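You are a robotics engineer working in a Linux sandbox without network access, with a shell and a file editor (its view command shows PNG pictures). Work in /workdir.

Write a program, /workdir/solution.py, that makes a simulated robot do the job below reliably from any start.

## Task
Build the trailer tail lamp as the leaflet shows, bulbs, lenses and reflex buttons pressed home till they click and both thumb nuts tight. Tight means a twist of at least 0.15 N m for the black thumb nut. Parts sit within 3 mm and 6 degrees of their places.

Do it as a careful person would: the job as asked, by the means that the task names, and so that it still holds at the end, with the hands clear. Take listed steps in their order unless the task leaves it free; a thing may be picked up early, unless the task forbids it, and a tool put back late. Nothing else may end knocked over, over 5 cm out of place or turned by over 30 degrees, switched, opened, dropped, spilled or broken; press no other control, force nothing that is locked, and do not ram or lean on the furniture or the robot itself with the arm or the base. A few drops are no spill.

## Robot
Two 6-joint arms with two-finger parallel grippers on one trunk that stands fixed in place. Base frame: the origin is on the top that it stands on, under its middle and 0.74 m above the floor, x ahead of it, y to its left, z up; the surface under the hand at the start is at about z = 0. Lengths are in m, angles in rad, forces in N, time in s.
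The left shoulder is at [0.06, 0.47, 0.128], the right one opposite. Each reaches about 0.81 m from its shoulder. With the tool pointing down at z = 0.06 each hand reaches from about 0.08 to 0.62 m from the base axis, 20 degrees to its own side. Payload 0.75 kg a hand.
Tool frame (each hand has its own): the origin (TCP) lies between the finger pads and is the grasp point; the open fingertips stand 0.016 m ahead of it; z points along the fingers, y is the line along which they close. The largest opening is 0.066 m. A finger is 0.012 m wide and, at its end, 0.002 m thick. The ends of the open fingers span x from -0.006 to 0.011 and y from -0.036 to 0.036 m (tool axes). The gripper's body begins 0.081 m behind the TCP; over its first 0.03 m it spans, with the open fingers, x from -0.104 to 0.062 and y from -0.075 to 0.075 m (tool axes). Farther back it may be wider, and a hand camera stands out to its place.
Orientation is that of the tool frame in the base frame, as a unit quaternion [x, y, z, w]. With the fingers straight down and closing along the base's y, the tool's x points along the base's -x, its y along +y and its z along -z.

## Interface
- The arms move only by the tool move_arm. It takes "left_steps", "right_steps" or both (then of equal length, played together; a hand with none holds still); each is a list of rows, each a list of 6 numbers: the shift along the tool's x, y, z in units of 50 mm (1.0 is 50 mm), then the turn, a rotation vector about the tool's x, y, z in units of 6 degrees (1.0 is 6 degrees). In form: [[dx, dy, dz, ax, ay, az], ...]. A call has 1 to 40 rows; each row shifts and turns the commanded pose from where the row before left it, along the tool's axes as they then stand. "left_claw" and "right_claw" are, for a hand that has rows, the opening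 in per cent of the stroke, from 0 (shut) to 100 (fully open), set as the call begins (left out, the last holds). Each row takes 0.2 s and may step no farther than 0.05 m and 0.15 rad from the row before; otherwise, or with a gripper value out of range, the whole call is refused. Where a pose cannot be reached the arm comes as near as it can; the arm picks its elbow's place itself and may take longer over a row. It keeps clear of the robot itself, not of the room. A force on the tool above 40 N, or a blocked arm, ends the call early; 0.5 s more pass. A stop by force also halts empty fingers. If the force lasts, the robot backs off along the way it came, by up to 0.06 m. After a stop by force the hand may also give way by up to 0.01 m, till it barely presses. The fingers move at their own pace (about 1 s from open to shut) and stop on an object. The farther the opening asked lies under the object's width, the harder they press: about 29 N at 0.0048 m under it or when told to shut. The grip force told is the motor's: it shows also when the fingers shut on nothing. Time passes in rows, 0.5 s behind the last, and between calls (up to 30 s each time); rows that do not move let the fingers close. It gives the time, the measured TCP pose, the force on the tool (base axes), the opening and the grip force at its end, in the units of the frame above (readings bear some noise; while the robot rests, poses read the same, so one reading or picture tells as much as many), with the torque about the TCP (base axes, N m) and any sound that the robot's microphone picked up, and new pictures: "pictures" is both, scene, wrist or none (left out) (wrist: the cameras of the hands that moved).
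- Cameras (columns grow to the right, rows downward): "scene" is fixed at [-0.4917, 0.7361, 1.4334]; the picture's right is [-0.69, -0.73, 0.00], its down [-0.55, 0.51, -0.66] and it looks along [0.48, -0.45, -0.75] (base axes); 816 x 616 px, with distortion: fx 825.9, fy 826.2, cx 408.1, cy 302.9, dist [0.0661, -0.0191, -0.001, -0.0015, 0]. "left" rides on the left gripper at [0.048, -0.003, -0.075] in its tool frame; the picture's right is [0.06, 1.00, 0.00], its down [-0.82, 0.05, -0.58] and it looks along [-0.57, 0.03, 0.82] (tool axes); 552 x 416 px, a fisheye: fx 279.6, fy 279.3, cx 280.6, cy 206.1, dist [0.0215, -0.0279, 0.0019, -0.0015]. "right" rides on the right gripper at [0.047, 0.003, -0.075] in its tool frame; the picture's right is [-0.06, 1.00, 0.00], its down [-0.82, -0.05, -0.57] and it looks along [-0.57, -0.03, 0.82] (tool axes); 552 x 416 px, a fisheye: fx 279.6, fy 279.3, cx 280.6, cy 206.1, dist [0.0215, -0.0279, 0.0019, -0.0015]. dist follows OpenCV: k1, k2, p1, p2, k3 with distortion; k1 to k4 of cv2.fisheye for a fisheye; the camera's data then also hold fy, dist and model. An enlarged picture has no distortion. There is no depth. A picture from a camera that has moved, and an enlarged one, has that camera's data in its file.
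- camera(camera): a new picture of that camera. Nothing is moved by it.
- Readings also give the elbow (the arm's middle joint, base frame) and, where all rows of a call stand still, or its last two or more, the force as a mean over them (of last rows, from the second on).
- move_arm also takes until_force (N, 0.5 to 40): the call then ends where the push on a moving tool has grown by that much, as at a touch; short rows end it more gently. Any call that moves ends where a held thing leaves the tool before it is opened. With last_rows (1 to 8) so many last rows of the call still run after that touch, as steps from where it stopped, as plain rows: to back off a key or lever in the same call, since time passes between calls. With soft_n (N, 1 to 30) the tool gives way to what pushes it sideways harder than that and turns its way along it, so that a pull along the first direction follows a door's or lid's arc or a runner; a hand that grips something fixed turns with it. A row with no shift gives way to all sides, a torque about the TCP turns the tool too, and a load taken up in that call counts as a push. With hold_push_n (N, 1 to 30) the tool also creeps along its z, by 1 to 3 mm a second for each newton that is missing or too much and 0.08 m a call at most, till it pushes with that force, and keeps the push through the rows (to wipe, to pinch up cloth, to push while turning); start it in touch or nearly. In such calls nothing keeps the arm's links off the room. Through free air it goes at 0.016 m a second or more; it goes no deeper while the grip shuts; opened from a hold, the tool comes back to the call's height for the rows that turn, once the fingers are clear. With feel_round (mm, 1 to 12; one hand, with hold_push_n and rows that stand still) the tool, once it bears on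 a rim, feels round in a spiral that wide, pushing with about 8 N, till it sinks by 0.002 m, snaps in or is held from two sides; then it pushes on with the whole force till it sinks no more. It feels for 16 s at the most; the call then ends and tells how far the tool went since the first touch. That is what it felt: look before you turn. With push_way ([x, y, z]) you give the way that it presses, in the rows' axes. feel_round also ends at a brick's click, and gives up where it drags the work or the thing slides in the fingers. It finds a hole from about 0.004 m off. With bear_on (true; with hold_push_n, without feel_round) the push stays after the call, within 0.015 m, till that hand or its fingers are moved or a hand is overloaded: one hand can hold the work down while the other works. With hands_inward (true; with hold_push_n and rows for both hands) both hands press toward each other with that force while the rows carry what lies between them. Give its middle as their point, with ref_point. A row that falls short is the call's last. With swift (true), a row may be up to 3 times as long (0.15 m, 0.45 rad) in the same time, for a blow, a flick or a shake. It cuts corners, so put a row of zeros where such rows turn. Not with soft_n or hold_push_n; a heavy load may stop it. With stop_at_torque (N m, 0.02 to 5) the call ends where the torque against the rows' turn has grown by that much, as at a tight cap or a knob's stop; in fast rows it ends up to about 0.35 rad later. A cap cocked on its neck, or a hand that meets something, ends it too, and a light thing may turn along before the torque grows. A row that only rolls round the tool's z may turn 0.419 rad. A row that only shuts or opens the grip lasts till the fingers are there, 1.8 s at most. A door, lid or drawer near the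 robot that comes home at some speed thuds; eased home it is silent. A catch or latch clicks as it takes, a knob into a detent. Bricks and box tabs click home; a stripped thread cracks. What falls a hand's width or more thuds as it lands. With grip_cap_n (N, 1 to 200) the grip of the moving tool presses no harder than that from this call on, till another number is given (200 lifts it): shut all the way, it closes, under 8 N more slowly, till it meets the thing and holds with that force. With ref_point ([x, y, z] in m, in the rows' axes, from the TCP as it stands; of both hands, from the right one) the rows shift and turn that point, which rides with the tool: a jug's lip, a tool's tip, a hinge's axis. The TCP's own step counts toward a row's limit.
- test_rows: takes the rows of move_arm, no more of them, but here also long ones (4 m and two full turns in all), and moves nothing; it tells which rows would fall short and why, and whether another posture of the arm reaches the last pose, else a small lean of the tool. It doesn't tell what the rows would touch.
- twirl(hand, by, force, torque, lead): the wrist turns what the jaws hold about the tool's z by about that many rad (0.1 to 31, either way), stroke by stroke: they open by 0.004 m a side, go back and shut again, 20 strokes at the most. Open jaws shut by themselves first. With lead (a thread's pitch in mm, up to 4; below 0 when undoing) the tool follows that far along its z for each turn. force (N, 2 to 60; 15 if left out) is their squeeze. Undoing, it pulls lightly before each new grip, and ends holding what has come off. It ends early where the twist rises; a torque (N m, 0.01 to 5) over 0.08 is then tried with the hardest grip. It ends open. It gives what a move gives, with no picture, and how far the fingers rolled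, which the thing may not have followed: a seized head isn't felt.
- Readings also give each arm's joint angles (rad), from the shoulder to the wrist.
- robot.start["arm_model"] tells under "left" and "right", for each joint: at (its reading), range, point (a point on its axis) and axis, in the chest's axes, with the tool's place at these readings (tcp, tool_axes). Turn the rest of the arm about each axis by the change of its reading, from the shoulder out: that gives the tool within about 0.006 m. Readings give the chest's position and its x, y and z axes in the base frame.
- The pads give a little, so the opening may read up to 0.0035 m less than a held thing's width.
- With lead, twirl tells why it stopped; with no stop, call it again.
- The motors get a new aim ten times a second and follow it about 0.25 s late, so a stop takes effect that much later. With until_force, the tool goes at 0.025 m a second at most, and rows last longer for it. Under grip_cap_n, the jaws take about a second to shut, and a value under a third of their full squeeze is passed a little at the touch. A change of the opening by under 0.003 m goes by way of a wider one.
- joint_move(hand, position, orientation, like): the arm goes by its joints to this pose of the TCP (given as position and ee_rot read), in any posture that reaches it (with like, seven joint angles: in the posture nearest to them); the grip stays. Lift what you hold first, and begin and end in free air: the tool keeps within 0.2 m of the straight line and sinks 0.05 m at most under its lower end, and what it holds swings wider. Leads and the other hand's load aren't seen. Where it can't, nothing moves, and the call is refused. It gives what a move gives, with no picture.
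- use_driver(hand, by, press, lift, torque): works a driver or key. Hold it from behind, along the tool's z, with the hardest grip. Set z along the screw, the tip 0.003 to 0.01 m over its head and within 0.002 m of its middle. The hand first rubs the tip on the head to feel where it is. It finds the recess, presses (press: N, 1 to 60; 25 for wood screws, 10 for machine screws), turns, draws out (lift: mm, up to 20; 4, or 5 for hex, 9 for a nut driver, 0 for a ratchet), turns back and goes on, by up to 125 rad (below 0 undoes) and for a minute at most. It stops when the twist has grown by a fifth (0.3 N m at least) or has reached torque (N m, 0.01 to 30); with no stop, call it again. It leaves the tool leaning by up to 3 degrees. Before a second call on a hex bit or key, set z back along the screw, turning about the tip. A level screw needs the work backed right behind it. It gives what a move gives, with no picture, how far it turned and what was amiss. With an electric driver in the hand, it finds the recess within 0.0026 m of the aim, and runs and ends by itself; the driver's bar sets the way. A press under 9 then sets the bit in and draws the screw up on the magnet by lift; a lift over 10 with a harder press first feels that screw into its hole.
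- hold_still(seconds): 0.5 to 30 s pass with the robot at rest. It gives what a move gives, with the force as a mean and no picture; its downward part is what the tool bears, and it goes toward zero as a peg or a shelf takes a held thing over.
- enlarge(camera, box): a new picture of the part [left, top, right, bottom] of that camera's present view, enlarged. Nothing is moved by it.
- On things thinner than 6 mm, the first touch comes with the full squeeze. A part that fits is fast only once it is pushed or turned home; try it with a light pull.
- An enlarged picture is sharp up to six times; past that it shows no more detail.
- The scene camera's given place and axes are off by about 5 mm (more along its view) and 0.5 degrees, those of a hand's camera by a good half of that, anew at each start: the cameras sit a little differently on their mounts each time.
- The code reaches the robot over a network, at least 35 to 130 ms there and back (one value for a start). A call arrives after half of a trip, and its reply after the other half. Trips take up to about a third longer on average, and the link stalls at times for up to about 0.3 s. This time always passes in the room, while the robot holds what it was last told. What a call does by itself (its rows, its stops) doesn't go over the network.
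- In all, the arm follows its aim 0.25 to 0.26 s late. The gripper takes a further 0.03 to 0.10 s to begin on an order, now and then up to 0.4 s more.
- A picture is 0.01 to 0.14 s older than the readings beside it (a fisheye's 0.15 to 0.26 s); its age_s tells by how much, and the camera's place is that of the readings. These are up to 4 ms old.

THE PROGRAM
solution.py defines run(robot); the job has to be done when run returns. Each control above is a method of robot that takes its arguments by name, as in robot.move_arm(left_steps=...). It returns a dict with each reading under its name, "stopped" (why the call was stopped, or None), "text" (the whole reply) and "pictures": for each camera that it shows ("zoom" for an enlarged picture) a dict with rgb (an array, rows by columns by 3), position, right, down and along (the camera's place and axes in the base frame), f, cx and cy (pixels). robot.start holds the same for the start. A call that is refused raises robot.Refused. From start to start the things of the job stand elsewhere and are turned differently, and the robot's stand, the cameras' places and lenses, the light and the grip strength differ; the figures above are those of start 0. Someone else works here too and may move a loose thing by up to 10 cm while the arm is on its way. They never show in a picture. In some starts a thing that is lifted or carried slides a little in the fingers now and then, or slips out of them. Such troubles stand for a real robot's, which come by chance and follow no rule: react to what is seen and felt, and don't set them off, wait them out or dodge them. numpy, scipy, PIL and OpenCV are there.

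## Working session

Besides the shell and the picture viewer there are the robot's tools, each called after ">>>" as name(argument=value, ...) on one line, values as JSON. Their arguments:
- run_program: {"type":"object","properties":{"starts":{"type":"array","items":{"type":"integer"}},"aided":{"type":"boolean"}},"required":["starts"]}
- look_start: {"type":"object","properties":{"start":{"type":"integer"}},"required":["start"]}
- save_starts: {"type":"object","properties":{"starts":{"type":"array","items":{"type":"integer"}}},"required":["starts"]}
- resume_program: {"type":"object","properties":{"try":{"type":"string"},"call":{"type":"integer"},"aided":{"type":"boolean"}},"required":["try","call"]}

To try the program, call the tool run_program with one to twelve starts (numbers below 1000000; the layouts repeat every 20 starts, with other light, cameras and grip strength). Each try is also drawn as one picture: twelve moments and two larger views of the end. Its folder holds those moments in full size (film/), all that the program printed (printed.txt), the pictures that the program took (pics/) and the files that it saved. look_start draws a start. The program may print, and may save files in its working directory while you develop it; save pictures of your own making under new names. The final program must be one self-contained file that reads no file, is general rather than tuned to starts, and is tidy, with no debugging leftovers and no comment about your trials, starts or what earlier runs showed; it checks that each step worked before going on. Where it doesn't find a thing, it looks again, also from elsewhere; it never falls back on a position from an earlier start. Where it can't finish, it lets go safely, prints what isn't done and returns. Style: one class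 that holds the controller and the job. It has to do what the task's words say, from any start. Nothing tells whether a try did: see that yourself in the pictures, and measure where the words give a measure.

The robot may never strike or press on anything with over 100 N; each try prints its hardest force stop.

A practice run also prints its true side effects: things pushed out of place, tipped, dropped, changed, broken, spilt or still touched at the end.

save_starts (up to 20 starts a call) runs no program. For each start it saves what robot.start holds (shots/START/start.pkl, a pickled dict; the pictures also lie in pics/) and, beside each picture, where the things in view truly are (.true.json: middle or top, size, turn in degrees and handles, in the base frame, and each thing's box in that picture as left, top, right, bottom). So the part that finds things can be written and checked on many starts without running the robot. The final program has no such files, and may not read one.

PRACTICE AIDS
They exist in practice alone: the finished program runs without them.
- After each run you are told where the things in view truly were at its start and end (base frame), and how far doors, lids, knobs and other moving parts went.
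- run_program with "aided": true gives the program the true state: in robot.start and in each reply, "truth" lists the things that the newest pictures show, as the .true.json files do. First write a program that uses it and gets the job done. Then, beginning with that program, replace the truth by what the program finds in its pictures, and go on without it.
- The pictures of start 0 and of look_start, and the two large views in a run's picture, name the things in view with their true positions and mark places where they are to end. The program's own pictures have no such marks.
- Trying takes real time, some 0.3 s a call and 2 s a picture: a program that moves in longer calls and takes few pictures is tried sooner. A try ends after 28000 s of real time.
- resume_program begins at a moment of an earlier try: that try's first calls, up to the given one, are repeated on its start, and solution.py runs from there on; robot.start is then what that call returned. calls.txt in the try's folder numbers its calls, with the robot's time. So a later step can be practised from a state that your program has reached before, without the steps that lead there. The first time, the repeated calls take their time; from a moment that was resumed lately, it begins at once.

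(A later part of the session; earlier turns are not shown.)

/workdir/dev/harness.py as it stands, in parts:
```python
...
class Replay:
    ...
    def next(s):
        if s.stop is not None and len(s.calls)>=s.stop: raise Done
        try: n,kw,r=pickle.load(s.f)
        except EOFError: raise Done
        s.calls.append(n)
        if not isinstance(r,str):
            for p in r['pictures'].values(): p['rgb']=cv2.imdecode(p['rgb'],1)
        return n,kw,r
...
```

```bash
cd /workdir; awk '$1>=400' runs/032_start45/trace.txt | cut -c1-250 | awk '!/stroke \(\) 200/ || (++n%6==0)' | head -150
```

```text
406   HEARD snap
406   lower 46:(-0.4 1.3 45.6 F4) 32:(-0.7 -0.2 32.4 F4) 23:(-0.4 0.8 24.1 F3) 14:(-0.6 0.5 14.2 F4) 8:(-0.6 0.2 8.5 F5) 3:(0.0 0.6 3.1 F2) -2:(0.3 0.7 -0.7 F13)
411   seat lens/orange True 0.73 [0.0 -0.7 0.8] t1 | 0.74 [0.0 -0.7 0.8] t1 | 0.26 [0.2 -0.5 12.1] t1
411 == advance ('bezel', 'middle') t=504 real 710
419   plan bezel/None middle left 0.2 lean 1 roll -14 str 0.482 -> SEAT lean 0 roll -29 str 0.539
422   lower 47:(2.4 -0.5 46.8 F3) 37:(1.9 -0.7 37.5 F5)
424   last look [-0.3 -0.0 -0.9] 0.68
427   lower 22:(1.1 -0.1 22.2 F4) 9:(1.0 0.1 10.3 F3) 0:(1.3 -0.4 1.1 F3)
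429   picked, opening 0.0588
432   lamp [-0.3 0.2 0.3] yaw -0.07 0.80 from [-0.7 32.1] calls 3
433   grip [2.1 0.0 11.8] moved [-0.0 -0.6 -0.2] [-0.2 -0.1 0.0] 0.70 0.70 0.70 0.32
443   lower 52:(0.8 0.6 51.7 F-1) 43:(1.0 0.6 42.6 F2) 34:(0.8 0.3 34.0 F3) 28:(0.7 0.6 27.9 F3) 22:(0.6 0.4 22.0 F3) 16:(0.5 0.5 16.2 F3) 10:(0.2 0.5 10.7 F3) 4:(0.2 0.6 4.6 F4) -2:(0.4 0.6 0.4 F8)
448   seat bezel/None True 0.58 [0.9 0.6 1.3] t1 | 0.60 [0.9 0.7 1.8] t1 | 0.58 [0.9 0.7 2.0] t1
448 == advance ('nut', 'left') t=551 real 767
456   inspect right [128.1 -117.2 15.9] -> nut/black [127.2 -116.9 18.9] t1 0.87 
456   plan nut/black right right 0.0 lean 1 roll 4 str 0.527 -> SEAT lean 0 roll 15 str 0.470
459   lower 47:(0.3 0.7 47.8 F3) 37:(-0.0 0.2 37.7 F4)
461   last look [0.2 -0.0 -0.4] 0.80
464   lower 22:(0.2 -0.0 23.2 F4) 9:(-0.8 -1.1 9.0 F4) 0:(-0.5 -0.8 0.1 F3)
466   picked, opening 0.0238
469   lamp [0.0 0.2 0.3] yaw -0.05 0.82 from [18.2 47.1] calls 3
470   grip [1.0 0.0 11.0] moved [-0.8 0.3 0.6] [0.0 -0.5 0.0] 0.89 0.88 0.87 0.11
476   lower 34:(-0.1 -0.6 34.1 F4) 21:(-1.6 0.7 21.2 F3) 12:(-0.2 -1.1 11.9 F2) 3:(0.2 -0.3 3.7 F4) -2:(0.5 -0.5 0.6 F11)
481   seat nut/black True 0.63 [0.5 -0.0 1.0] t4 | 0.67 [0.4 -0.4 2.1] t4 | 0.34 [0.5 -0.1 13.4] t2
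481 == advance ('nut', 'left') t=592 real 820
484   lamp [0.3 0.4 0.1] yaw -0.11 0.88 from [-4.6 7.1] calls 3
489   lower 35:(0.6 -0.1 34.2 F3) 20:(0.8 -0.1 18.3 F3) 8:(0.3 0.4 8.5 F3) 0:(-0.5 -0.3 0.6 F4)
505   stroke () 200 T 0.03 [0.6 -0.6 1.4] 2 150/46
517   stroke () 200 T 0.02 [-0.1 0.1 0.9] 2 98/45
529   stroke () 200 T 0.08 [0.3 -0.2 1.2] 2 46/44
541   stroke () 200 T 0.04 [0.1 -0.1 1.2] 2 -6/43
553   stroke () 7 T 0.03 [0.6 0.2 1.4] 2 -57/41
555   stroke () 7 T 0.05 [0.1 0.2 1.5] 2 -125/41
557   stroke () 7 T 0.07 [0.2 0.2 0.9] 2 168/41
558   HEARD pop
559   stroke () 7 T 0.10 [-0.5 1.1 1.9] 2 158/41
562 == advance ('nut', 'left') t=785 real 1242
568   inspect right [-202.2 -92.9 9.8] -> nut/black [-201.8 -93.4 10.6] t11 0.82 
568   plan nut/black left left 3.7 lean 2 roll 86 str 0.561 -> SEAT lean 10 roll -35 str 0.474
573   lower 47:(-1.4 -0.9 44.9 F3) 37:(-1.4 -1.6 35.2 F4)
575   last look [-0.3 0.7 0.0] 0.68
578   lower 22:(-2.1 -1.2 21.1 F4) 9:(-1.8 -1.2 8.6 F4) 0:(-1.1 -0.6 -1.1 F3)
580   picked, opening 0.0238
583   lamp [-0.3 0.3 0.1] yaw -0.05 0.81 from [0.5 -12.2] calls 3
584   grip [0.7 0.0 8.6] moved [-0.0 -0.4 0.4] [-0.1 -2.0 -0.0] 0.72 0.71 0.73 0.71
590   lower 34:(-0.3 0.2 34.0 F3) 21:(0.6 -1.2 22.5 F3) 12:(0.6 -1.7 13.0 F4) 3:(0.5 -0.1 4.7 F4) -2:(0.7 0.4 0.9 F16)
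595   seat nut/black True 0.61 [0.8 0.7 0.2] t1 | 0.59 [0.8 0.9 1.1] t1 | 0.63 [0.8 1.0 1.4] t0
595 == advance ('nut', 'left') t=834 real 1313
598   lamp [-0.5 -0.0 -0.1] yaw -0.26 0.87 from [6.0 -10.2] calls 3
603   lower 35:(-1.9 0.1 35.2 F5) 20:(0.7 -1.0 20.4 F3) 8:(0.7 -1.0 8.6 F4) 0:(0.4 -0.4 0.2 F3)
607   stroke () 200 T 0.06 [0.3 0.6 -0.7] 4 -120/47 158/41
621   stroke () 200 T 0.03 [0.4 0.2 0.4] 2 -169/46 158/41
633   stroke () 200 T 0.06 [0.3 -0.8 0.3] 2 143/45 158/41
645   stroke () 200 T 0.06 [0.4 0.4 0.5] 2 95/43 158/41
657   stroke () 200 T 0.01 [0.1 0.3 1.1] 2 47/42 158/41
667   stroke () 7 T 0.02 [0.6 0.1 1.4] 2 67/41 158/41
669   stroke () 7 T 0.08 [0.9 -0.0 1.3] 2 2/41 158/41
671   stroke () 7 T 0.11 [0.5 0.1 1.2] 2 -52/41 158/41
673   stroke () 7 T 0.05 [0.5 -0.3 1.5] 2 -60/41 158/41
676 == advance ('nut', 'left') t=1027 real 1706
679   lamp [-0.5 -0.3 -0.0] yaw -0.22 0.87 from [4.5 -6.5] calls 3
684   lower 35:(-0.7 0.4 34.7 F3) 20:(0.3 -0.0 19.4 F3) 8:(0.1 0.1 7.9 F3) 0:(0.5 -0.3 0.6 F3)
685   HEARD snap
686   stroke (12,)  T 0.27 [0.3 -0.1 0.7] 2 -96/41 158/41
688   stroke (30,)  T 0.26 [-0.0 -0.5 0.6] 2 -98/41 158/41
696   lamp [0.3 0.1 -0.1] yaw -0.10 0.86 from [-6.5 8.2] calls 5
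701   lower 35:(0.2 -0.8 36.1 F3) 20:(-0.2 0.0 21.3 F4) 8:(-0.1 0.2 9.1 F3) 0:(-1.1 -1.2 0.6 F3)
703   stroke (12,)  T 0.33 [-0.4 -0.6 1.4] 2 -98/41 132/41
708   TROUBLE RuntimeError('the fingers have lost the nut')
708 == advance ('nut', 'right') t=1088 real 1806
711   lamp [2.3 3.4 -0.1] yaw 0.40 0.83 from [-6.3 6.7] calls 3
716   lower 35:(0.8 -0.1 34.6 F3) 20:(0.1 -1.1 20.2 F3) 8:(0.2 -1.0 7.9 F4) 0:(0.3 -0.9 1.0 F3)
721   TROUBLE RuntimeError('the fingers have lost the nut')
721 == advance ('nut', 'right') t=1105 real 1832
724   lamp [4.6 6.4 0.1] yaw 1.20 0.85 from [-5.8 7.3] calls 3
729   lower 35:(0.6 -0.4 34.1 F1) 20:(0.5 0.3 20.4 F2) 8:(1.1 -0.9 8.4 F3) 0:(0.1 -0.5 -0.0 F3)
731   stroke (12,)  T 0.15 [0.3 -0.5 0.0] 2 -97/41 124/41
736   TROUBLE RuntimeError('the fingers have lost the nut')
736 == advance ('nut', 'right') t=1133 real 1880
739   lamp [6.6 9.1 -0.0] yaw 1.66 0.85 from [-5.2 5.4] calls 3
744   lower 35:(-0.3 -1.3 35.8 F4) 20:(-0.3 0.1 19.7 F2) 8:(0.8 -0.3 7.1 F4) 0:(0.8 -0.2 -0.5 F4)
746   stroke (12,)  T 0.31 [0.6 -0.1 1.2] 2 -97/41 122/41
751   TROUBLE RuntimeError('the fingers have lost the nut')
751 == advance ('nut', 'right') t=1160 real 1927
754   lamp [8.6 11.5 -0.1] yaw 2.38 0.83 from [-6.5 6.8] calls 3
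759   lower 35:(0.9 -0.2 35.6 F3) 20:(1.0 0.7 20.9 F4) 8:(0.7 1.0 8.0 F3) 0:(-0.3 -0.7 0.2 F3)
764   TROUBLE RuntimeError('the fingers have lost the nut')
764 == advance ('nut', 'right') t=1177 real 1952
767   lamp [10.6 13.4 -0.1] yaw 3.05 0.82 from [-6.4 6.2] calls 3
772   lower 35:(1.1 -0.1 33.6 F2) 20:(0.4 -0.3 20.3 F3) 8:(0.4 -0.2 7.6 F3) 0:(0.2 -0.3 1.6 F5)
774   stroke (12,)  T 0.15 [0.8 0.2 0.3] 2 -95/41 121/41
779   TROUBLE RuntimeError('the fingers have lost the nut')
779 == advance ('nut', 'right') t=1204 real 2002
782   lamp [12.1 15.6 -0.0] yaw 3.67 0.83 from [-5.8 7.9] calls 3
787   lower 35:(0.3 0.9 35.4 F4) 20:(-0.2 0.2 20.2 F3) 8:(-0.1 0.4 8.3 F3) 0:(0.3 0.6 0.4 F4)
789   stroke (12,)  T 0.23 [0.7 -0.1 -0.5] 2 -95/41 120/41
794   TROUBLE RuntimeError('the fingers have lost the nut')
794 == advance ('nut', 'right') t=1232 real 2052
797   lamp [13.8 17.3 -0.1] yaw 4.21 0.84 from [-4.9 7.3] calls 3
802   lower 35:(0.0 1.3 35.1 F3) 20:(0.8 0.8 20.2 F3) 8:(-0.3 -1.0 9.1 F3) 0:(-0.5 -1.1 1.7 F2)
807   TROUBLE RuntimeError('the fingers have lost the nut')
807 == advance ('nut', 'right') t=1249 real 2080
810   lamp [15.2 18.9 -0.1] yaw 4.81 0.83 from [-6.0 7.4] calls 3
815   lower 35:(0.0 -0.4 35.5 F2) 20:(0.1 -0.5 19.8 F3) 8:(0.4 0.7 8.2 F3) 0:(0.5 0.3 -0.3 F4)
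817   stroke (12,)  T 0.18 [0.8 0.2 0.1] 2 -93/41 119/41
819   stroke (30,)  T 0.20 [0.6 0.4 0.7] 2 -93/41 118/41
821   stroke (30,)  T 0.28 [0.5 -0.1 0.5] 2 -93/41 118/41
823   stroke (30,)  T 0.22 [1.2 0.3 1.2] 2 -93/41 118/41
826 == advance ('button', 'left') t=1296 real 2180
834   inspect left [-45.1 356.4 18.8] -> button/red [-43.0 359.5 19.2] t0 0.96 
834   plan button/red left left 2.2 lean 10 roll -3 str 0.270 -> SEAT lean 10 roll 30 str 0.428
837   lower 47:(0.6 -0.8 47.3 F4) 37:(1.2 -0.8 38.1 F4)
839   last look [-0.0 -0.2 -0.3] 0.98
842   lower 22:(0.6 -0.7 23.2 F4) 9:(1.1 -0.7 10.1 F4) 0:(1.1 -0.7 0.3 F3)
844   picked, opening 0.0325
847   lamp [14.7 18.2 0.3] yaw 4.77 0.77 from [44.9 -19.3] calls 3
848   grip [3.2 0.0 10.8] moved [0.1 0.0 -0.0] [0.1 0.1 0.0] 0.92 0.92 0.87 0.92
853   HEARD snap
853   lower 32:(1.6 -0.0 31.4 F3) 19:(0.5 0.0 18.1 F3) 10:(0.9 -0.5 9.8 F2) -2:(0.4 -0.1 0.1 F9)
858   seat button/red True 0.98 [0.7 0.2 0.2] t0 | 0.98 [0.7 0.2 0.3] t0 | 0.98 [0.7 0.2 0.3] t0
858 == advance ('button', 'right') t=1339 real 2234
864   inspect left [123.8 410.0 8.8] -> button/red [123.5 411.2 11.5] t12 0.94 
864   plan button/red right left 4.4 lean 9 roll 61 str 0.340 -> SEAT lean 15 roll 15 str 0.557
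867   lower 47:(-4.1 3.5 47.5 F3) 37:(-2.6 3.3 37.4 F4)
869   last look [-0.0 -0.2 -0.3] 0.95
872   lower 22:(-1.8 1.9 22.2 F4) 9:(0.4 1.6 8.4 F4) 0:(0.7 0.5 0.5 F4)
874   picked, opening 0.0325
877   lamp [14.0 18.0 0.2] yaw 5.38 0.73 from [12.2 3.7] calls 3
878   grip [2.6 0.0 10.5] moved [0.2 -0.3 1.3] [-0.3 -4.0 0.1] 0.84 0.83 0.84 0.81
883   HEARD snap
883   lower 32:(-0.9 -1.3 37.3 F2) 19:(-0.9 1.0 13.3 F-2) 10:(0.3 -2.0 13.2 F1) -2:(0.6 -0.3 -0.6 F3)
888   seat button/red True 0.95 [0.7 0.5 0.7] t1 | 0.95 [0.7 0.5 0.7] t1 | 0.23 [1.5 -0.2 12.4] t1
```

```bash
cd /workdir/dev; cat > n4.py <<'EOF'
from harness import *
R=Replay(sys.argv[1]); a,z=int(sys.argv[2]),int(sys.argv[3]); names=sys.argv[4].split(','); hand=sys.argv[5]
try:
  while 1:
    n,k,r=R.next(); i=len(R.calls)
    if isinstance(r,str) or i<a or hand+'_position' not in r: continue
    if i>z: break
    L=r.get('truth') or []; L=L['things'] if isinstance(L,dict) else L
    s=' '.join('%s%s y%.0f t%d'%(t['name'].split()[-1][:3],[round(1000*c) for c in t['centre']],t['yaw'],t['tilt']) for t in L if any(x in t['name'] for x in names))
    q=r.get(hand+'_joint angles',[0]*7)
    print(i,n[:4],len(k.get(hand+'_steps',[])),'c%s'%(k.get(hand+'_claw') and round(k.get(hand+'_claw'))),'q6 %.2f'%q[6],np.array(r[hand+'_position'])*1000,'F',np.array(r[hand+'_wrist_force']),'T',r[hand+'_torque'][2],'o%.1f g%.0f'%(r[hand+'_opening']*1000,r[hand+'_grasp_force']),s,r.get('heard') or '',r.get('stopped') or '')
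except Done: pass
EOF
python3 n4.py ../runs/032_start45 684 737 nut,bezel right | cut -c1-220;  python3 n4.py ../runs/032_start45 684 690 nut,bezel left | cut -c1-220
```

```text
684 move 0 cNone q6 -0.15 [ 296.4 -494.7  195.8] F [-0.3  0.4 -0.2] T -0.03 o66.1 g0 bez[324, 15, 39] y-90 t0 nut[324, 136, 49] y-60 t0 nut[324, -106, 49] y158 t0  
685 move 0 cNone q6 -0.15 [ 296.4 -494.7  195.8] F [-0.5  0.3  0.2] T 0.0 o66.1 g0 bez[324, 15, 39] y-90 t0 nut[324, 136, 49] y-96 t0 nut[324, -106, 49] y158 t0 snap 
686 move 0 cNone q6 -0.15 [ 296.4 -494.7  195.8] F [-0.2  0.4  0. ] T -0.01 o66.1 g0 bez[324, 15, 39] y-90 t0 nut[324, 136, 49] y-96 t0 nut[324, -106, 49] y158 t0  
687 move 0 cNone q6 -0.15 [ 296.4 -494.7  195.8] F [ 0.2 -0.3 -0.6] T 0.01 o66.1 g0 bez[324, 15, 39] y-90 t0 nut[324, 136, 49] y-98 t0 nut[324, -106, 49] y158 t0  
688 move 0 cNone q6 -0.15 [ 296.4 -494.7  195.8] F [-0.1  0.7  1. ] T 0.0 o66.1 g0 bez[324, 15, 39] y-90 t0 nut[324, 136, 49] y-98 t0 nut[324, -106, 49] y158 t0  
689 move 0 cNone q6 -0.15 [ 296.4 -494.7  195.8] F [ 0.  -0.8 -0.7] T -0.01 o66.1 g0 bez[324, 15, 39] y-90 t0 nut[324, 136, 49] y-98 t0 nut[324, -106, 49] y158 t0  
690 move 0 cNone q6 -0.15 [ 296.4 -494.7  195.8] F [-0.1  0.4 -0.6] T -0.02 o66.1 g0 bez[324, 15, 39] y-90 t0 nut[324, 136, 49] y-98 t0 nut[324, -106, 49] y158 t0  
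691 move 0 cNone q6 -0.15 [ 296.4 -494.7  195.8] F [0.8 0.7 0.6] T 0.03 o66.1 g0 bez[324, 15, 39] y-90 t0 nut[324, 136, 49] y-98 t0 nut[324, -106, 49] y158 t0  
692 move 0 cNone q6 -0.15 [ 296.4 -494.7  195.8] F [-0.2  0.  -0.7] T 0.02 o66.1 g0 bez[324, 15, 39] y-90 t0 nut[324, 136, 49] y-98 t0 nut[324, -106, 49] y158 t0  
693 join 0 cNone q6 -0.15 [ 296.4 -494.7  195.8] F [-0.1  0.3 -0.2] T -0.01 o66.1 g0 bez[324, 15, 39] y-90 t0 nut[324, 136, 49] y-98 t0 nut[324, -106, 49] y158 t0  
694 move 22 cNone q6 -1.18 [313.5 -94.8 145.6] F [-4.5 -7.6 -2.6] T 0.0 o66.1 g0 bez[324, 15, 39] y-90 t0 nut[324, 136, 49] y-98 t0 nut[324, -106, 49] y158 t0  
695 hold 0 cNone q6 -1.18 [313.  -94.4 145.6] F [-4.6 -7.3 -2.6] T -0.06 o66.1 g0 bez[324, 15, 39] y-90 t0 nut[324, 136, 49] y-98 t0 nut[324, -106, 49] y158 t0  
697 move 2 c57 q6 -1.20 [ 320.  -102.   119.2] F [0.4 0.5 3.5] T -0.03 o38.1 g0 bez[324, 15, 39] y-90 t0 nut[324, 136, 49] y-98 t0 nut[324, -106, 49] y158 t0  
698 move 3 cNone q6 -1.21 [ 321.  -103.3   98.9] F [0.4 0.7 2.9] T -0.02 o38.1 g0 bez[324, 15, 39] y-90 t0 nut[324, 136, 49] y-98 t0 nut[324, -106, 49] y158 t0  
699 move 3 cNone q6 -1.21 [ 320.7 -102.6   84.2] F [ 0.7 -1.3  3.5] T 0.03 o38.1 g0 bez[324, 15, 39] y-90 t0 nut[324, 136, 49] y-98 t0 nut[324, -106, 49] y158 t0  
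700 move 2 cNone q6 -1.21 [ 320.9 -102.5   72. ] F [0.2 0.4 3.4] T 0.02 o38.1 g0 bez[324, 15, 39] y-90 t0 nut[324, 136, 49] y-98 t0 nut[324, -106, 49] y158 t0  
701 move 2 cNone q6 -1.21 [ 320.  -104.    63.5] F [-0.3  1.4  2.6] T 0.0 o38.1 g0 bez[324, 15, 39] y-90 t0 nut[324, 136, 49] y-98 t0 nut[324, -106, 49] y158 t0  
702 move 16 c0.0 q6 -0.04 [ 318.3 -107.8   63.4] F [-3.9 -5.8  8.2] T 0.33 o23.1 g23 bez[324, 15, 39] y-90 t0 nut[324, 136, 49] y-98 t0 nut[324, -106, 49] y132 t0  
703 move 6 c48 q6 -1.20 [ 320.7 -103.4   64.3] F [0.4 0.6 0.1] T 0.02 o32.2 g0 bez[324, 15, 39] y-90 t0 nut[324, 136, 49] y-98 t0 nut[324, -106, 49] y132 t0  
704 move 34 c0.0 q6 -0.03 [ 319.1 -108.7   64.3] F [-5.5 -8.   6.5] T 0.25 o18.9 g22 bez[326, 18, 39] y-89 t0 nut[325, 139, 49] y-98 t0 nut[327, -103, 49] y125 t0  
705 move 1 cNone q6 -0.02 [ 319.1 -108.6   64.3] F [-4.9 -7.5  5.5] T 0.18 o18.9 g23 bez[326, 18, 39] y-89 t0 nut[325, 139, 49] y-98 t0 nut[327, -103, 49] y125 t0  
706 move 1 cNone q6 -0.02 [ 319.  -108.6   64.4] F [4.1 5.5 2.3] T 0.02 o18.9 g23 bez[326, 18, 39] y-89 t0 nut[325, 139, 49] y-98 t0 nut[327, -103, 49] y125 t0  
707 move 3 c57 q6 -0.02 [ 318.9 -109.1   64.5] F [-1.  -0.7 -1.1] T -0.01 o37.8 g0 bez[326, 18, 39] y-89 t0 nut[325, 139, 49] y-98 t0 nut[327, -103, 49] y125 t0  
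708 move 5 cNone q6 -0.03 [ 318.8 -107.8  103.3] F [ 0.7  1.8 -4.5] T 0.02 o37.8 g0 bez[326, 18, 39] y-89 t0 nut[325, 139, 49] y-98 t0 nut[327, -103, 49] y125 t0  
709 move 13 cNone q6 -1.18 [313.9 -96.  135.4] F [-0.2 -0.7 -1.9] T -0.04 o37.8 g0 bez[326, 18, 39] y-89 t0 nut[325, 139, 49] y-98 t0 nut[327, -103, 49] y125 t0  
710 hold 0 cNone q6 -1.19 [314.3 -95.5 135.6] F [-0.4  0.7  0.2] T -0.02 o37.8 g0 bez[326, 18, 39] y-89 t0 nut[325, 139, 49] y-98 t0 nut[327, -103, 49] y125 t0  
712 move 2 c57 q6 -1.22 [324.  -99.8 116.8] F [ 0.3 -0.3  3.9] T 0.01 o37.8 g0 bez[326, 18, 39] y-89 t0 nut[325, 139, 49] y-98 t0 nut[327, -103, 49] y125 t0  
713 move 3 cNone q6 -1.22 [324.8 -99.1  97.4] F [ 0.8 -0.7  3.2] T -0.01 o37.8 g0 bez[326, 18, 39] y-89 t0 nut[325, 139, 49] y-98 t0 nut[327, -103, 49] y125 t0  
714 move 2 cNone q6 -1.22 [ 324.2 -100.2   83. ] F [1.1 0.5 2.9] T 0.02 o37.8 g0 bez[326, 18, 39] y-89 t0 nut[325, 139, 49] y-98 t0 nut[327, -103, 49] y125 t0  
715 move 2 cNone q6 -1.22 [ 324.3 -100.2   70.7] F [0.8 0.1 3.9] T 0.02 o37.8 g0 bez[326, 18, 39] y-89 t0 nut[325, 139, 49] y-98 t0 nut[327, -103, 49] y125 t0  
716 move 1 cNone q6 -1.22 [ 324.5 -100.2   63.9] F [1.  0.9 3.1] T 0.06 o37.8 g0 bez[326, 18, 39] y-89 t0 nut[325, 139, 49] y-98 t0 nut[327, -103, 49] y125 t0  
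717 move 16 c0.0 q6 -0.04 [ 323.  -105.1   63.5] F [ -7.7 -13.2   0.4] T 0.22 o19.2 g22 bez[329, 22, 39] y-89 t0 nut[326, 142, 49] y-97 t0 nut[331, -100, 49] y125 t0  
718 move 1 cNone q6 -0.03 [ 323.1 -105.    63.5] F [ -7.  -11.7  -0.3] T 0.16 o19.2 g23 bez[329, 22, 39] y-89 t0 nut[326, 142, 49] y-97 t0 nut[331, -99, 49] y125 t0  
719 move 1 cNone q6 -0.03 [ 323.1 -105.    63.6] F [-1.5 -1.3 -0.5] T 0.01 o19.2 g23 bez[329, 22, 39] y-89 t0 nut[326, 143, 49] y-97 t0 nut[331, -99, 49] y125 t0  
720 move 3 c57 q6 -0.03 [ 323.1 -105.    63.6] F [1.9 3.8 0.2] T 0.0 o37.1 g0 bez[329, 22, 39] y-89 t0 nut[326, 143, 49] y-97 t0 nut[331, -99, 49] y125 t0  
721 move 5 cNone q6 -0.03 [ 323.1 -104.   102. ] F [ 1.   1.6 -4.2] T 0.0 o37.1 g0 bez[329, 22, 39] y-89 t0 nut[326, 143, 49] y-97 t0 nut[331, -99, 49] y125 t0  
722 move 13 cNone q6 -1.19 [317.9 -91.6 133.4] F [-0.6 -1.6 -1.7] T -0.02 o37.1 g0 bez[329, 22, 39] y-89 t0 nut[326, 143, 49] y-97 t0 nut[331, -99, 49] y125 t0  
723 hold 0 cNone q6 -1.19 [317.9 -91.4 133.7] F [ 0.2  1.1 -2.2] T 0.03 o37.1 g0 bez[329, 22, 39] y-89 t0 nut[326, 143, 49] y-97 t0 nut[331, -99, 49] y125 t0  
725 move 1 c57 q6 -1.24 [329.5 -97.4 119.9] F [0.3 0.6 3.8] T -0.01 o37.1 g0 bez[329, 22, 39] y-89 t0 nut[326, 143, 49] y-97 t0 nut[331, -99, 49] y125 t0  
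726 move 3 cNone q6 -1.24 [328.5 -96.   97. ] F [-0.9 -3.4  0.8] T 0.01 o37.1 g0 bez[329, 22, 39] y-89 t0 nut[326, 143, 49] y-97 t0 nut[331, -99, 49] y125 t0  
727 move 2 cNone q6 -1.24 [328.5 -95.4  83.3] F [0.1 0.1 2.5] T 0.0 o37.1 g0 bez[329, 22, 39] y-89 t0 nut[326, 143, 49] y-97 t0 nut[331, -99, 49] y125 t0  
728 move 2 cNone q6 -1.24 [329.2 -96.7  71.3] F [0.4 0.1 3.4] T 0.04 o37.1 g0 bez[329, 22, 39] y-89 t0 nut[326, 143, 49] y-97 t0 nut[331, -99, 49] y125 t0  
729 move 2 cNone q6 -1.23 [328.3 -96.4  62.9] F [0.1 0.8 2.9] T 0.02 o37.1 g0 bez[329, 22, 39] y-89 t0 nut[326, 143, 49] y-97 t0 nut[331, -99, 49] y125 t0  
730 move 16 c0.0 q6 -0.05 [328.8 -96.1  62.5] F [ 0.9 -0.4  0.8] T 0.15 o24.1 g23 bez[329, 22, 39] y-89 t0 nut[326, 142, 49] y-97 t0 nut[331, -99, 49] y124 t0  
731 move 6 c48 q6 -1.23 [328.4 -96.4  63. ] F [ 0.1 -0.5 -0.3] T 0.01 o31.8 g0 bez[329, 22, 39] y-89 t0 nut[326, 142, 49] y-97 t0 nut[331, -99, 49] y124 t0  
732 move 34 c0.0 q6 -0.07 [ 327.  -101.5   63.2] F [-4.1 -8.3  3.8] T 0.45 o20.3 g23 bez[331, 25, 39] y-88 t0 nut[327, 145, 49] y-97 t0 nut[334, -96, 49] y123 t0  
733 move 1 cNone q6 -0.07 [ 326.9 -101.5   63.2] F [-4.  -7.8  3.2] T 0.39 o20.3 g23 bez[331, 25, 39] y-88 t0 nut[327, 145, 49] y-97 t0 nut[334, -96, 49] y123 t0  
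734 move 1 cNone q6 -0.07 [ 326.9 -101.5   63.3] F [2.6 2.5 0.5] T 0.03 o20.3 g23 bez[331, 25, 39] y-88 t0 nut[327, 145, 49] y-97 t0 nut[334, -96, 49] y122 t0  
735 move 3 c57 q6 -0.07 [ 326.7 -101.8   63.5] F [-2.6 -3.2 -2.1] T 0.02 o37.4 g0 bez[331, 25, 39] y-88 t0 nut[327, 145, 49] y-97 t0 nut[334, -96, 49] y122 t0  
736 move 5 cNone q6 -0.07 [ 327.1 -101.4  102.7] F [ 2.1 -0.1 -4. ] T -0.06 o37.4 g0 bez[331, 25, 39] y-88 t0 nut[327, 145, 49] y-97 t0 nut[334, -96, 49] y122 t0  
737 move 12 cNone q6 -1.21 [322.4 -90.1 133.4] F [ 0.1 -0.4 -3.5] T -0.02 o37.4 g0 bez[331, 25, 39] y-88 t0 nut[327, 145, 49] y-97 t0 nut[334, -96, 49] y122 t0  
684 move 1 cNone q6 -0.03 [321.8 128.4  64.3] F [ 1.2 -2.3  3.4] T -0.01 o37.4 g0 bez[324, 15, 39] y-90 t0 nut[324, 136, 49] y-60 t0 nut[324, -106, 49] y158 t0  
685 move 16 c0.0 q6 -1.22 [321.1 128.2  63.9] F [-0.3 -0.5  0. ] T 0.27 o24.1 g23 bez[324, 15, 39] y-90 t0 nut[324, 136, 49] y-96 t0 nut[324, -106, 49] y158 t0 snap 
686 move 6 c48 q6 -0.04 [321.6 128.6  64.3] F [ 1.3 -0.3  0.6] T -0.05 o31.8 g0 bez[324, 15, 39] y-90 t0 nut[324, 136, 49] y-96 t0 nut[324, -106, 49] y158 t0  
687 move 34 c0.0 q6 -1.21 [320.7 127.6  64.2] F [ 1.2 -3.   1.5] T 0.26 o24.1 g23 bez[324, 15, 39] y-90 t0 nut[324, 136, 49] y-98 t0 nut[324, -106, 49] y158 t0  
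688 move 6 c48 q6 -0.04 [321.3 128.2  64.2] F [-1.6  1.2 -0.9] T 0.04 o31.8 g0 bez[324, 15, 39] y-90 t0 nut[324, 136, 49] y-98 t0 nut[324, -106, 49] y158 t0  
689 move 1 cNone q6 -0.03 [321.4 128.3  64.3] F [-1.2  1.1 -1.4] T -0.02 o31.8 g0 bez[324, 15, 39] y-90 t0 nut[324, 136, 49] y-98 t0 nut[324, -106, 49] y158 t0  
690 move 3 c57 q6 -0.02 [321.5 128.2  64.5] F [-0.7  2.1 -2.3] T -0.02 o38.1 g0 bez[324, 15, 39] y-90 t0 nut[324, 136, 49] y-98 t0 nut[324, -106, 49] y158 t0  
```

```bash
cd /workdir; for s in 41 47 49 51 54; do echo == $s; grep -n "stroke (12\|stroke (30\|lost\|stroke () 7\|pop\|snap" runs/032_start$s/trace.txt | awk -F: '{print $2}' | awk 'f||/stroke/{f=1;print}' | cut -c1-120; done
```

```text
== 41
976   stroke () 7 T 0.02 [0.4 -0.4 0.8] 2 -12/41
978   stroke () 7 T 0.01 [1.1 -0.5 0.9] 2 -80/41
980   stroke () 7 T 0.10 [0.5 -0.3 0.7] 2 -147/41
981   HEARD pop
982   stroke () 7 T 0.10 [1.0 -0.5 0.8] 2 -159/41
1124   stroke () 7 T 0.05 [0.1 -0.6 0.6] 3 -61/41 -159/41
1126   stroke () 7 T 0.06 [-0.6 0.3 -2.3] 2 -129/41 -159/41
1128   HEARD snap
1129   stroke () 7 T 0.11 [0.8 -0.1 1.7] 3 165/41 -159/41
1131   stroke () 7 T 0.09 [0.2 -0.1 1.9] 2 147/41 -159/41
1144   stroke (12,)  T 0.35 [-0.0 0.5 -1.9] 2 105/41 -159/41
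1146   stroke (30,)  T 0.33 [0.2 0.6 -0.5] 2 102/41 -159/41
1161   stroke (12,)  T 0.27 [-0.7 -0.2 0.3] 2 102/41 -180/41
1163   stroke (30,)  T 0.57 [-0.4 -0.9 0.6] 2 102/41 167/41
1193   HEARD snap
1227   HEARD snap
== 47
639   stroke () 7 T 0.05 [0.3 0.3 0.6] 2 113/41
641   stroke () 7 T 0.08 [0.2 -0.1 0.6] 2 45/41
643   stroke () 7 T 0.06 [0.1 0.3 0.9] 2 -22/41
645   stroke () 7 T 0.08 [0.4 -0.2 0.9] 2 -27/41
893   HEARD pop
894   stroke () 7 T 0.03 [-0.6 0.1 -0.3] 2 -27/41 159/41
896   stroke () 7 T 0.06 [0.1 -0.1 3.1] 2 -27/41 93/41
899   stroke () 7 T 0.06 [0.1 -0.6 0.9] 3 -27/41 42/41
901   stroke () 7 T 0.04 [-0.6 -0.2 0.9] 2 -27/41 33/41
913   HEARD snap
914   stroke (12,)  T 0.30 [-0.7 0.3 -1.4] 2 -27/41 -7/41
916   stroke (30,)  T 0.19 [-1.1 0.2 -1.1] 2 -27/41 -9/41
918   stroke (30,)  T 0.25 [-0.9 -0.4 1.6] 2 -27/41 -12/41
920   stroke (30,)  T 0.24 [-0.9 -0.7 2.7] 2 -27/41 -14/41
935   stroke (12,)  T 0.19 [-0.1 -0.6 -0.4] 2 -46/41 -14/41
937   stroke (30,)  T 0.32 [-0.6 -0.5 -0.0] 2 -69/41 -13/41
939   stroke (30,)  T 0.29 [-0.1 -0.3 1.2] 2 -70/41 -13/41
969   HEARD snap
1037   HEARD snap
== 49
642   stroke () 7 T 0.04 [0.8 0.0 1.2] 2 24/42
644   stroke () 7 T 0.03 [0.8 -0.0 1.3] 2 -44/41
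646   stroke () 7 T 0.07 [0.7 -0.3 1.2] 2 -112/41
648   stroke () 7 T 0.07 [0.4 -0.1 1.4] 2 -174/41
782   stroke () 7 T 0.04 [0.2 0.1 1.2] 2 -105/41 -174/41
784   stroke () 7 T 0.02 [-0.1 0.5 1.2] 2 -173/41 -174/41
786   stroke () 7 T 0.06 [-0.2 -0.1 1.2] 2 131/41 -174/41
788   stroke () 7 T 0.11 [-0.6 -1.0 1.6] 2 116/41 -174/41
801   stroke (12,)  T 0.24 [-0.1 0.2 -0.3] 2 76/41 -174/41
803   stroke (30,)  T 0.26 [0.1 0.1 0.5] 2 73/41 -174/41
818   stroke (12,)  T 0.21 [0.0 0.2 -0.2] 2 73/41 155/41
820   stroke (30,)  T 0.54 [-0.4 -1.7 0.1] 2 73/41 136/41
825   TROUBLE RuntimeError('the fingers have lost the nut')
835   stroke (12,)  T 0.29 [-0.1 -0.3 0.4] 2 74/41 130/41
837   stroke (30,)  T 0.24 [0.9 0.6 1.2] 2 74/41 129/41
867   HEARD snap
898   HEARD snap
== 51
617   stroke () 7 T 0.06 [1.2 -0.6 1.1] 2 -73/41
619   stroke () 7 T 0.03 [0.9 -0.4 1.2] 2 -142/41
621   stroke () 7 T 0.01 [1.0 0.0 1.3] 2 150/41
622   HEARD pop
623   stroke () 7 T 0.10 [1.4 0.2 1.4] 2 125/41
752   stroke () 7 T 0.06 [0.6 -0.5 4.4] 2 109/41 125/41
755   stroke () 7 T 0.02 [0.2 0.7 -4.5] 3 41/41 125/41
757   HEARD snap
758   stroke () 7 T 0.11 [0.3 -0.6 3.3] 3 -20/41 125/41
761   stroke () 7 T 0.20 [-1.0 -0.6 -1.9] 3 -31/41 125/41
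774   stroke (12,)  T 0.34 [0.7 -0.1 0.9] 2 -72/41 125/41
776   stroke (30,)  T 0.33 [-0.5 -0.2 1.9] 2 -74/41 125/41
791   stroke (12,)  T 0.34 [-0.6 -0.1 1.3] 2 -75/41 104/41
796   TROUBLE RuntimeError('the fingers have lost the nut')
806   stroke (12,)  T 0.28 [0.5 0.5 0.3] 2 -74/41 91/41
811   TROUBLE RuntimeError('the fingers have lost the nut')
824   TROUBLE RuntimeError('the fingers have lost the nut')
834   stroke (12,)  T 0.40 [0.3 0.6 1.7] 2 -72/41 88/41
839   TROUBLE RuntimeError('the fingers have lost the nut')
849   stroke (12,)  T 0.36 [-0.4 0.3 1.0] 2 -72/41 86/41
851   stroke (30,)  T 0.36 [-0.0 0.6 2.0] 2 -72/41 85/41
881   HEARD snap
939   HEARD snap
== 54
616   stroke () 7 T -0.01 [0.6 -0.5 0.8] 2 -43/41
618   stroke () 7 T 0.09 [0.9 -0.3 1.1] 2 -111/41
620   stroke () 7 T 0.06 [0.3 0.3 1.2] 2 -176/41
621   HEARD pop
622   stroke () 7 T 0.15 [0.5 -0.1 0.9] 2 170/41
783   stroke () 7 T 0.03 [0.1 0.4 0.5] 2 170/41 90/42
785   stroke () 7 T 0.03 [0.3 0.9 0.7] 2 170/41 22/41
787   stroke () 7 T 0.07 [0.2 -0.2 1.4] 2 170/41 -46/41
788   HEARD snap
789   stroke () 7 T 0.11 [-0.5 0.5 1.5] 2 170/41 -107/41
802   stroke (12,)  T 0.32 [-0.1 0.2 0.8] 2 170/41 -151/41
804   stroke (30,)  T 0.34 [-1.0 -1.0 1.5] 2 170/41 -154/41
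819   stroke (12,)  T 0.31 [-0.2 0.1 -0.4] 2 147/41 -154/41
821   stroke (30,)  T 0.36 [0.0 -0.2 0.3] 2 144/41 -154/41
851   HEARD snap
909   HEARD snap
```

```bash
cd /workdir; awk '$1>=255 && $1<=330' runs/032_start41/trace.txt | cut -c1-250; awk '$1>=991 && $1<=1036' runs/032_start41/trace.txt | cut -c1-250; awk '$1>=648 && $1<=830' runs/032_start47/trace.txt | cut -c1-250
```

```text
255   inspect left [-96.1 212.0 21.0] -> bowl/None [-96.4 212.2 20.9] t0 0.82 
255   plan bowl/None white right 7.0 lean 20 roll 2 str 0.581 -> SEAT lean 20 roll -0 str 0.426
260   lower 47:(-0.0 1.1 46.5 F-1) 37:(0.3 0.4 39.2 F2)
262   last look [-0.5 -0.5 -0.5] 0.83
265   lower 22:(-0.3 -1.1 24.5 F1) 9:(-1.0 -0.5 7.7 F2) 0:(-0.2 -1.1 -0.7 F3)
267   picked, opening 0.035
270   lamp [-0.0 -0.1 0.0] yaw 0.00 0.89 from [5.8 7.3] calls 3
271   grip [0.3 0.0 6.8] moved [-0.8 0.1 1.4] [0.1 -0.6 -0.0] 0.72 0.71 0.73 0.75
278   lower 41:(-0.3 -1.5 41.5 F4) 28:(-0.7 -0.8 28.4 F3) 19:(-0.1 0.3 19.8 F5) 10:(-0.3 0.3 11.2 F3) 4:(0.1 0.3 4.2 F3) -2:(0.5 0.5 3.6 F12)
282   lamp [-0.1 0.1 -0.1] yaw 0.04 0.89 from [6.0 4.0] calls 3
283   grip [-0.5 0.1 8.2] moved [0.2 0.1 0.2] [-0.1 -0.0 0.0] 0.67 0.64 0.69 0.63
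290   lower 41:(-0.9 -0.7 41.7 F4) 28:(-0.5 -0.3 28.6 F3) 19:(-0.3 -0.4 19.9 F3) 10:(-0.3 -0.2 11.5 F4) 4:(-0.3 0.5 4.9 F3) -2:(0.1 0.7 3.9 F18)
294   lamp [-0.4 0.0 -0.1] yaw 0.01 0.89 from [6.2 4.0] calls 3
295   grip [-0.4 0.2 8.4] moved [0.1 0.3 0.0] [-0.1 -0.1 0.0] 0.69 0.68 0.70 0.67
302   lower 41:(-0.3 0.5 41.5 F4) 28:(-0.6 -0.1 28.2 F4) 19:(-0.3 0.1 18.7 F1) 10:(-0.3 0.1 12.6 F10) 4:(-0.6 -0.0 4.6 F4) -2:(-0.7 -0.0 3.6 F17)
306   lamp [0.0 0.0 -0.2] yaw 0.01 0.89 from [5.5 4.4] calls 3
307   grip [-0.3 0.5 8.4] moved [-0.2 -0.2 0.1] [0.0 0.4 -0.0] 0.73 0.73 0.74 0.72
312   lower 41:(-0.3 -0.3 41.7 F2) 28:(-0.6 -0.3 29.1 F4) 19:(-1.1 -0.1 19.2 F4) 10:(0.4 1.2 14.7 F8)
316   lamp [0.1 0.0 -0.1] yaw 0.02 0.88 from [6.1 6.2] calls 3
317   grip [-0.5 0.2 8.5] moved [0.3 -0.0 -0.2] [-0.0 -0.1 0.0] 0.74 0.72 0.71 0.71
324   lower 41:(0.1 1.2 41.4 F3) 28:(0.3 0.4 28.8 F3) 19:(0.6 0.5 19.6 F3) 10:(0.9 0.4 13.1 F6) 4:(1.1 0.0 6.8 F4) -2:(1.2 0.0 3.4 F17)
329   seat bowl/None True 0.68 [-0.4 0.3 1.3] t1 | 0.68 [-0.5 0.3 1.4] t1 | 0.28 [1.7 0.9 10.0] t4
329 == advance ('bowl', 'red') t=430 real 607
991   inspect right [150.2 -266.4 8.6] -> nut/black [150.1 -266.0 11.0] t15 0.79 
991   plan nut/black left right 8.8 lean 11 roll 27 str 0.506 -> SEAT lean 20 roll 40 str 0.580
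994   lower 46:(7.2 -3.4 47.4 F4) 37:(6.7 -3.2 41.4 F1)
996   last look [-0.2 -0.4 -0.2] 0.78
998   lower 22:(5.4 -0.0 21.6 F3) 9:(6.4 0.2 17.1 F3)
999   lower -0:(2.7 1.9 -0.1 F7)
1001   picked, opening 0.0238
1004   lamp [0.9 0.2 -0.3] yaw 0.26 0.79 from [18.0 -39.8] calls 3
1005   grip [6.7 0.0 10.6] moved [-1.4 -0.0 0.3] [-0.1 4.4 0.0] 0.86 0.20 0.82 0.18
1010   lower 34:(-3.3 -1.5 28.6 F3) 21:(-3.6 -2.0 17.2 F4) 12:(-3.2 -1.7 11.6 F3) 3:(-2.5 -0.4 9.9 F11)
1014   lamp [0.9 0.2 -0.2] yaw 0.25 0.78 from [15.2 -38.6] calls 3
1015   grip [5.3 -0.0 10.9] moved [-0.7 -0.1 0.9] [-0.1 -1.1 0.0] 0.85 0.94 0.85 0.13
1020   lower 34:(-4.3 -0.8 31.8 F3) 21:(-3.9 -1.0 18.5 F3) 12:(-3.1 -1.8 10.6 F2) 3:(-1.4 -0.7 8.6 F6)
1024   lamp [0.7 0.1 -0.2] yaw 0.24 0.80 from [16.6 -38.0] calls 3
1025   grip [4.6 -0.1 11.7] moved [-0.1 0.1 0.3] [0.0 -0.3 -0.0] 0.91 0.95 0.84 0.33
1031   lower 34:(-4.0 -1.7 26.0 F3) 21:(-3.6 -2.3 12.5 F1) 12:(-1.4 -0.2 12.3 F2) 3:(-1.7 -0.7 4.0 F4) -2:(-1.5 -0.3 1.3 F9)
1036   seat nut/black True 0.89 [-0.0 1.3 1.2] t1 | 0.89 [-0.1 1.1 1.4] t1 | 0.28 [-0.5 1.8 11.2] t4
1036 == advance ('nut', 'left') t=1486 real 1989
648 == advance ('nut', 'left') t=923 real 1409
654   inspect right [-197.5 -36.0 11.8] -> nut/black [-197.4 -35.5 13.2] t60 0.73 
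654   plan nut/black left right 11.0 lean 40 roll 90 str 0.347 -> SEAT lean 20 roll 39 str 0.577
657   lower 47:(-2.2 -1.7 50.6 F2) 37:(-1.4 -2.6 40.7 F4)
659   last look [-0.7 -0.4 -0.3] 0.81
662   lower 22:(-2.4 -3.3 24.1 F3) 9:(-2.8 -0.6 11.8 F2) 0:(-1.9 -2.6 2.2 F2)
663   lower -0:(-2.1 -2.6 1.8 F2)
665   picked, opening 0.0239
668   lamp [1.2 1.1 -0.0] yaw 0.13 0.85 from [17.7 -35.4] calls 3
669   grip [2.4 0.0 13.7] moved [-0.2 -0.7 0.0] [-0.3 0.7 0.1] 0.92 0.92 0.92 0.18
674   lower 34:(-4.5 1.0 36.1 F4) 21:(-5.6 -0.7 19.4 F3) 12:(-4.2 0.8 12.9 F0) 3:(-4.5 0.9 9.1 F11)
678   lamp [1.2 1.5 -0.0] yaw 0.22 0.81 from [18.2 -35.2] calls 3
679   grip [2.2 -0.7 13.8] moved [-0.1 0.3 -0.0] [0.1 0.2 -0.0] 0.92 0.94 0.92 0.31
684   lower 34:(-4.6 0.4 32.1 F3) 21:(-4.7 -1.0 16.3 F3) 12:(-4.3 -0.5 9.5 F8) 3:(-3.9 0.9 8.8 F13)
688   lamp [1.0 1.2 0.2] yaw 0.14 0.82 from [16.4 -34.5] calls 3
689   grip [2.1 -0.4 13.7] moved [0.1 -0.1 -0.5] [0.1 0.9 -0.0] 0.95 0.93 0.95 0.09
694   lower 34:(-7.0 -0.3 29.2 F2) 21:(-4.9 0.8 23.0 F3) 12:(-6.5 -0.2 9.5 F2) 3:(-4.0 2.2 9.4 F5)
698   lamp [1.4 1.2 0.1] yaw 0.15 0.81 from [17.8 -31.6] calls 3
699   grip [2.2 -0.5 13.2] moved [0.3 -0.4 0.4] [-0.0 0.3 0.0] 0.95 0.94 0.93 0.12
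704   lower 34:(-5.5 -0.7 26.7 F3) 21:(-4.7 -0.2 18.6 F2) 12:(-5.1 -1.4 9.2 F2) 3:(-3.3 1.7 9.0 F10)
708   lamp [1.4 1.3 0.1] yaw 0.17 0.82 from [16.6 -33.7] calls 3
709   grip [2.5 -0.9 13.6] moved [-0.2 0.2 -0.0] [0.1 -0.2 -0.0] 0.95 0.94 0.92 0.15
714   lower 34:(-5.3 1.0 35.7 F-0) 21:(-5.3 -0.3 19.4 F3) 12:(-3.6 2.2 15.9 F3) 3:(-4.8 1.2 8.4 F15)
718   lamp [1.5 1.2 0.1] yaw 0.23 0.81 from [17.3 -34.5] calls 3
719   grip [2.3 -0.6 13.6] moved [0.4 -0.1 -0.6] [0.1 1.8 -0.0] 0.97 0.96 0.96 0.17
724   lower 34:(-6.9 -1.5 32.6 F4) 21:(-5.3 1.7 24.9 F3) 12:(-4.5 1.8 16.0 F3) 3:(-4.9 1.4 9.1 F11)
728   lamp [1.4 1.4 0.2] yaw 0.21 0.84 from [15.7 -33.7] calls 3
729   grip [2.6 -0.7 12.9] moved [-0.3 -0.1 -0.3] [0.1 0.4 -0.0] 0.97 0.96 0.90 0.11
734   lower 34:(-6.2 0.4 31.6 F3) 21:(-6.2 -0.0 18.4 F2) 12:(-5.7 -0.1 9.7 F9) 3:(-3.5 2.8 9.9 F5)
735   TROUBLE RuntimeError('the nut does not go in')
738   grip [2.3 -0.7 12.6] moved [0.1 0.7 0.7] [0.1 0.0 -0.1] 0.91 0.90 0.90 0.30
742   lower 40:(-2.2 -3.7 41.8 F1) 20:(-2.6 -1.1 23.4 F2) 7:(-2.6 -2.6 8.7 F2) -2:(-1.5 -2.2 1.5 F3)
745 == advance ('nut', 'left') t=1038 real 1577
751   inspect right [-199.6 -37.8 14.5] -> nut/black [-198.8 -40.0 12.2] t49 0.77 
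751   plan nut/black left right 10.4 lean 39 roll -84 str 0.345 -> spot [-92.0 68.0 9.0] t0 lean 10 roll -20 str 0.557
754   lower 47:(-2.2 -3.7 46.0 F2) 37:(-1.5 -2.1 39.6 F2)
756   last look [-0.8 -0.5 -1.0] 0.80
759   lower 22:(-3.4 0.1 24.8 F2) 9:(-2.9 0.2 10.5 F2) 0:(-1.6 -1.2 2.6 F3)
760   lower -0:(-1.4 -1.3 2.3 F3)
762   picked, opening 0.0238
765   grip [2.2 0.0 13.3] moved [0.3 -0.3 -0.3] [0.2 -2.5 0.0] 0.76 0.75 0.76 0.42
769   lower 40:(-4.6 -2.7 39.0 F-2) 20:(-4.0 -2.3 19.5 F3) 7:(-3.2 -1.2 8.4 F2) -2:(-3.0 -0.5 1.8 F5)
772 == advance ('nut', 'left') t=1085 real 1625
778   inspect right [-94.9 67.6 18.5] -> nut/black [-97.4 65.1 18.6] t0 0.83 
778   plan nut/black left left 1.1 lean 10 roll -6 str 0.524 -> SEAT lean 10 roll -10 str 0.550
783   lower 47:(-1.0 0.8 45.2 F1) 37:(-0.5 -0.7 37.0 F3)
785   last look [0.2 0.1 -0.1] 0.89
788   lower 22:(-0.1 -1.1 22.6 F4) 9:(-0.5 -0.4 9.2 F3) 0:(-0.1 -0.0 0.0 F3)
790   picked, opening 0.0242
793   lamp [0.5 -0.1 -0.1] yaw 0.11 0.91 from [3.8 -8.2] calls 3
794   grip [1.4 0.0 9.5] moved [-0.3 0.4 0.5] [0.1 -0.5 -0.0] 0.89 0.88 0.89 0.87
797   lower 34:(0.7 -0.4 33.4 F3) 21:(0.8 -0.2 25.7 F4)
801   lamp [0.4 -0.1 -0.1] yaw 0.10 0.91 from [3.3 -9.1] calls 3
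802   grip [1.2 0.4 10.0] moved [0.1 -0.1 0.0] [-0.1 -0.2 0.0] 0.90 0.88 0.91 0.87
808   lower 34:(0.4 0.0 33.2 F4) 21:(0.1 0.1 20.4 F4) 12:(0.3 -0.2 11.1 F4) 3:(0.4 1.7 1.6 F4) -2:(0.5 1.7 1.6 F7)
813   seat nut/black True 0.78 [0.5 1.6 1.4] t0 | 0.31 [0.4 0.5 3.8] t4 | 0.26 [-0.6 2.2 18.8] t2
813 == advance ('nut', 'left') t=1135 real 1684
816   lamp [0.6 0.1 -0.2] yaw 0.07 0.87 from [-59.8 -19.5] calls 3
821   lower 35:(-0.2 -1.1 33.9 F5) 20:(-0.4 0.1 20.8 F1) 8:(-0.1 0.0 7.4 F3) 0:(-0.2 0.4 -0.8 F3)
825   stroke () 200 T 0.04 [0.2 0.8 -0.8] 4 -27/41 -28/47
829   stroke () 200 T 0.05 [0.1 0.2 2.3] 4 -27/41 -96/47
```

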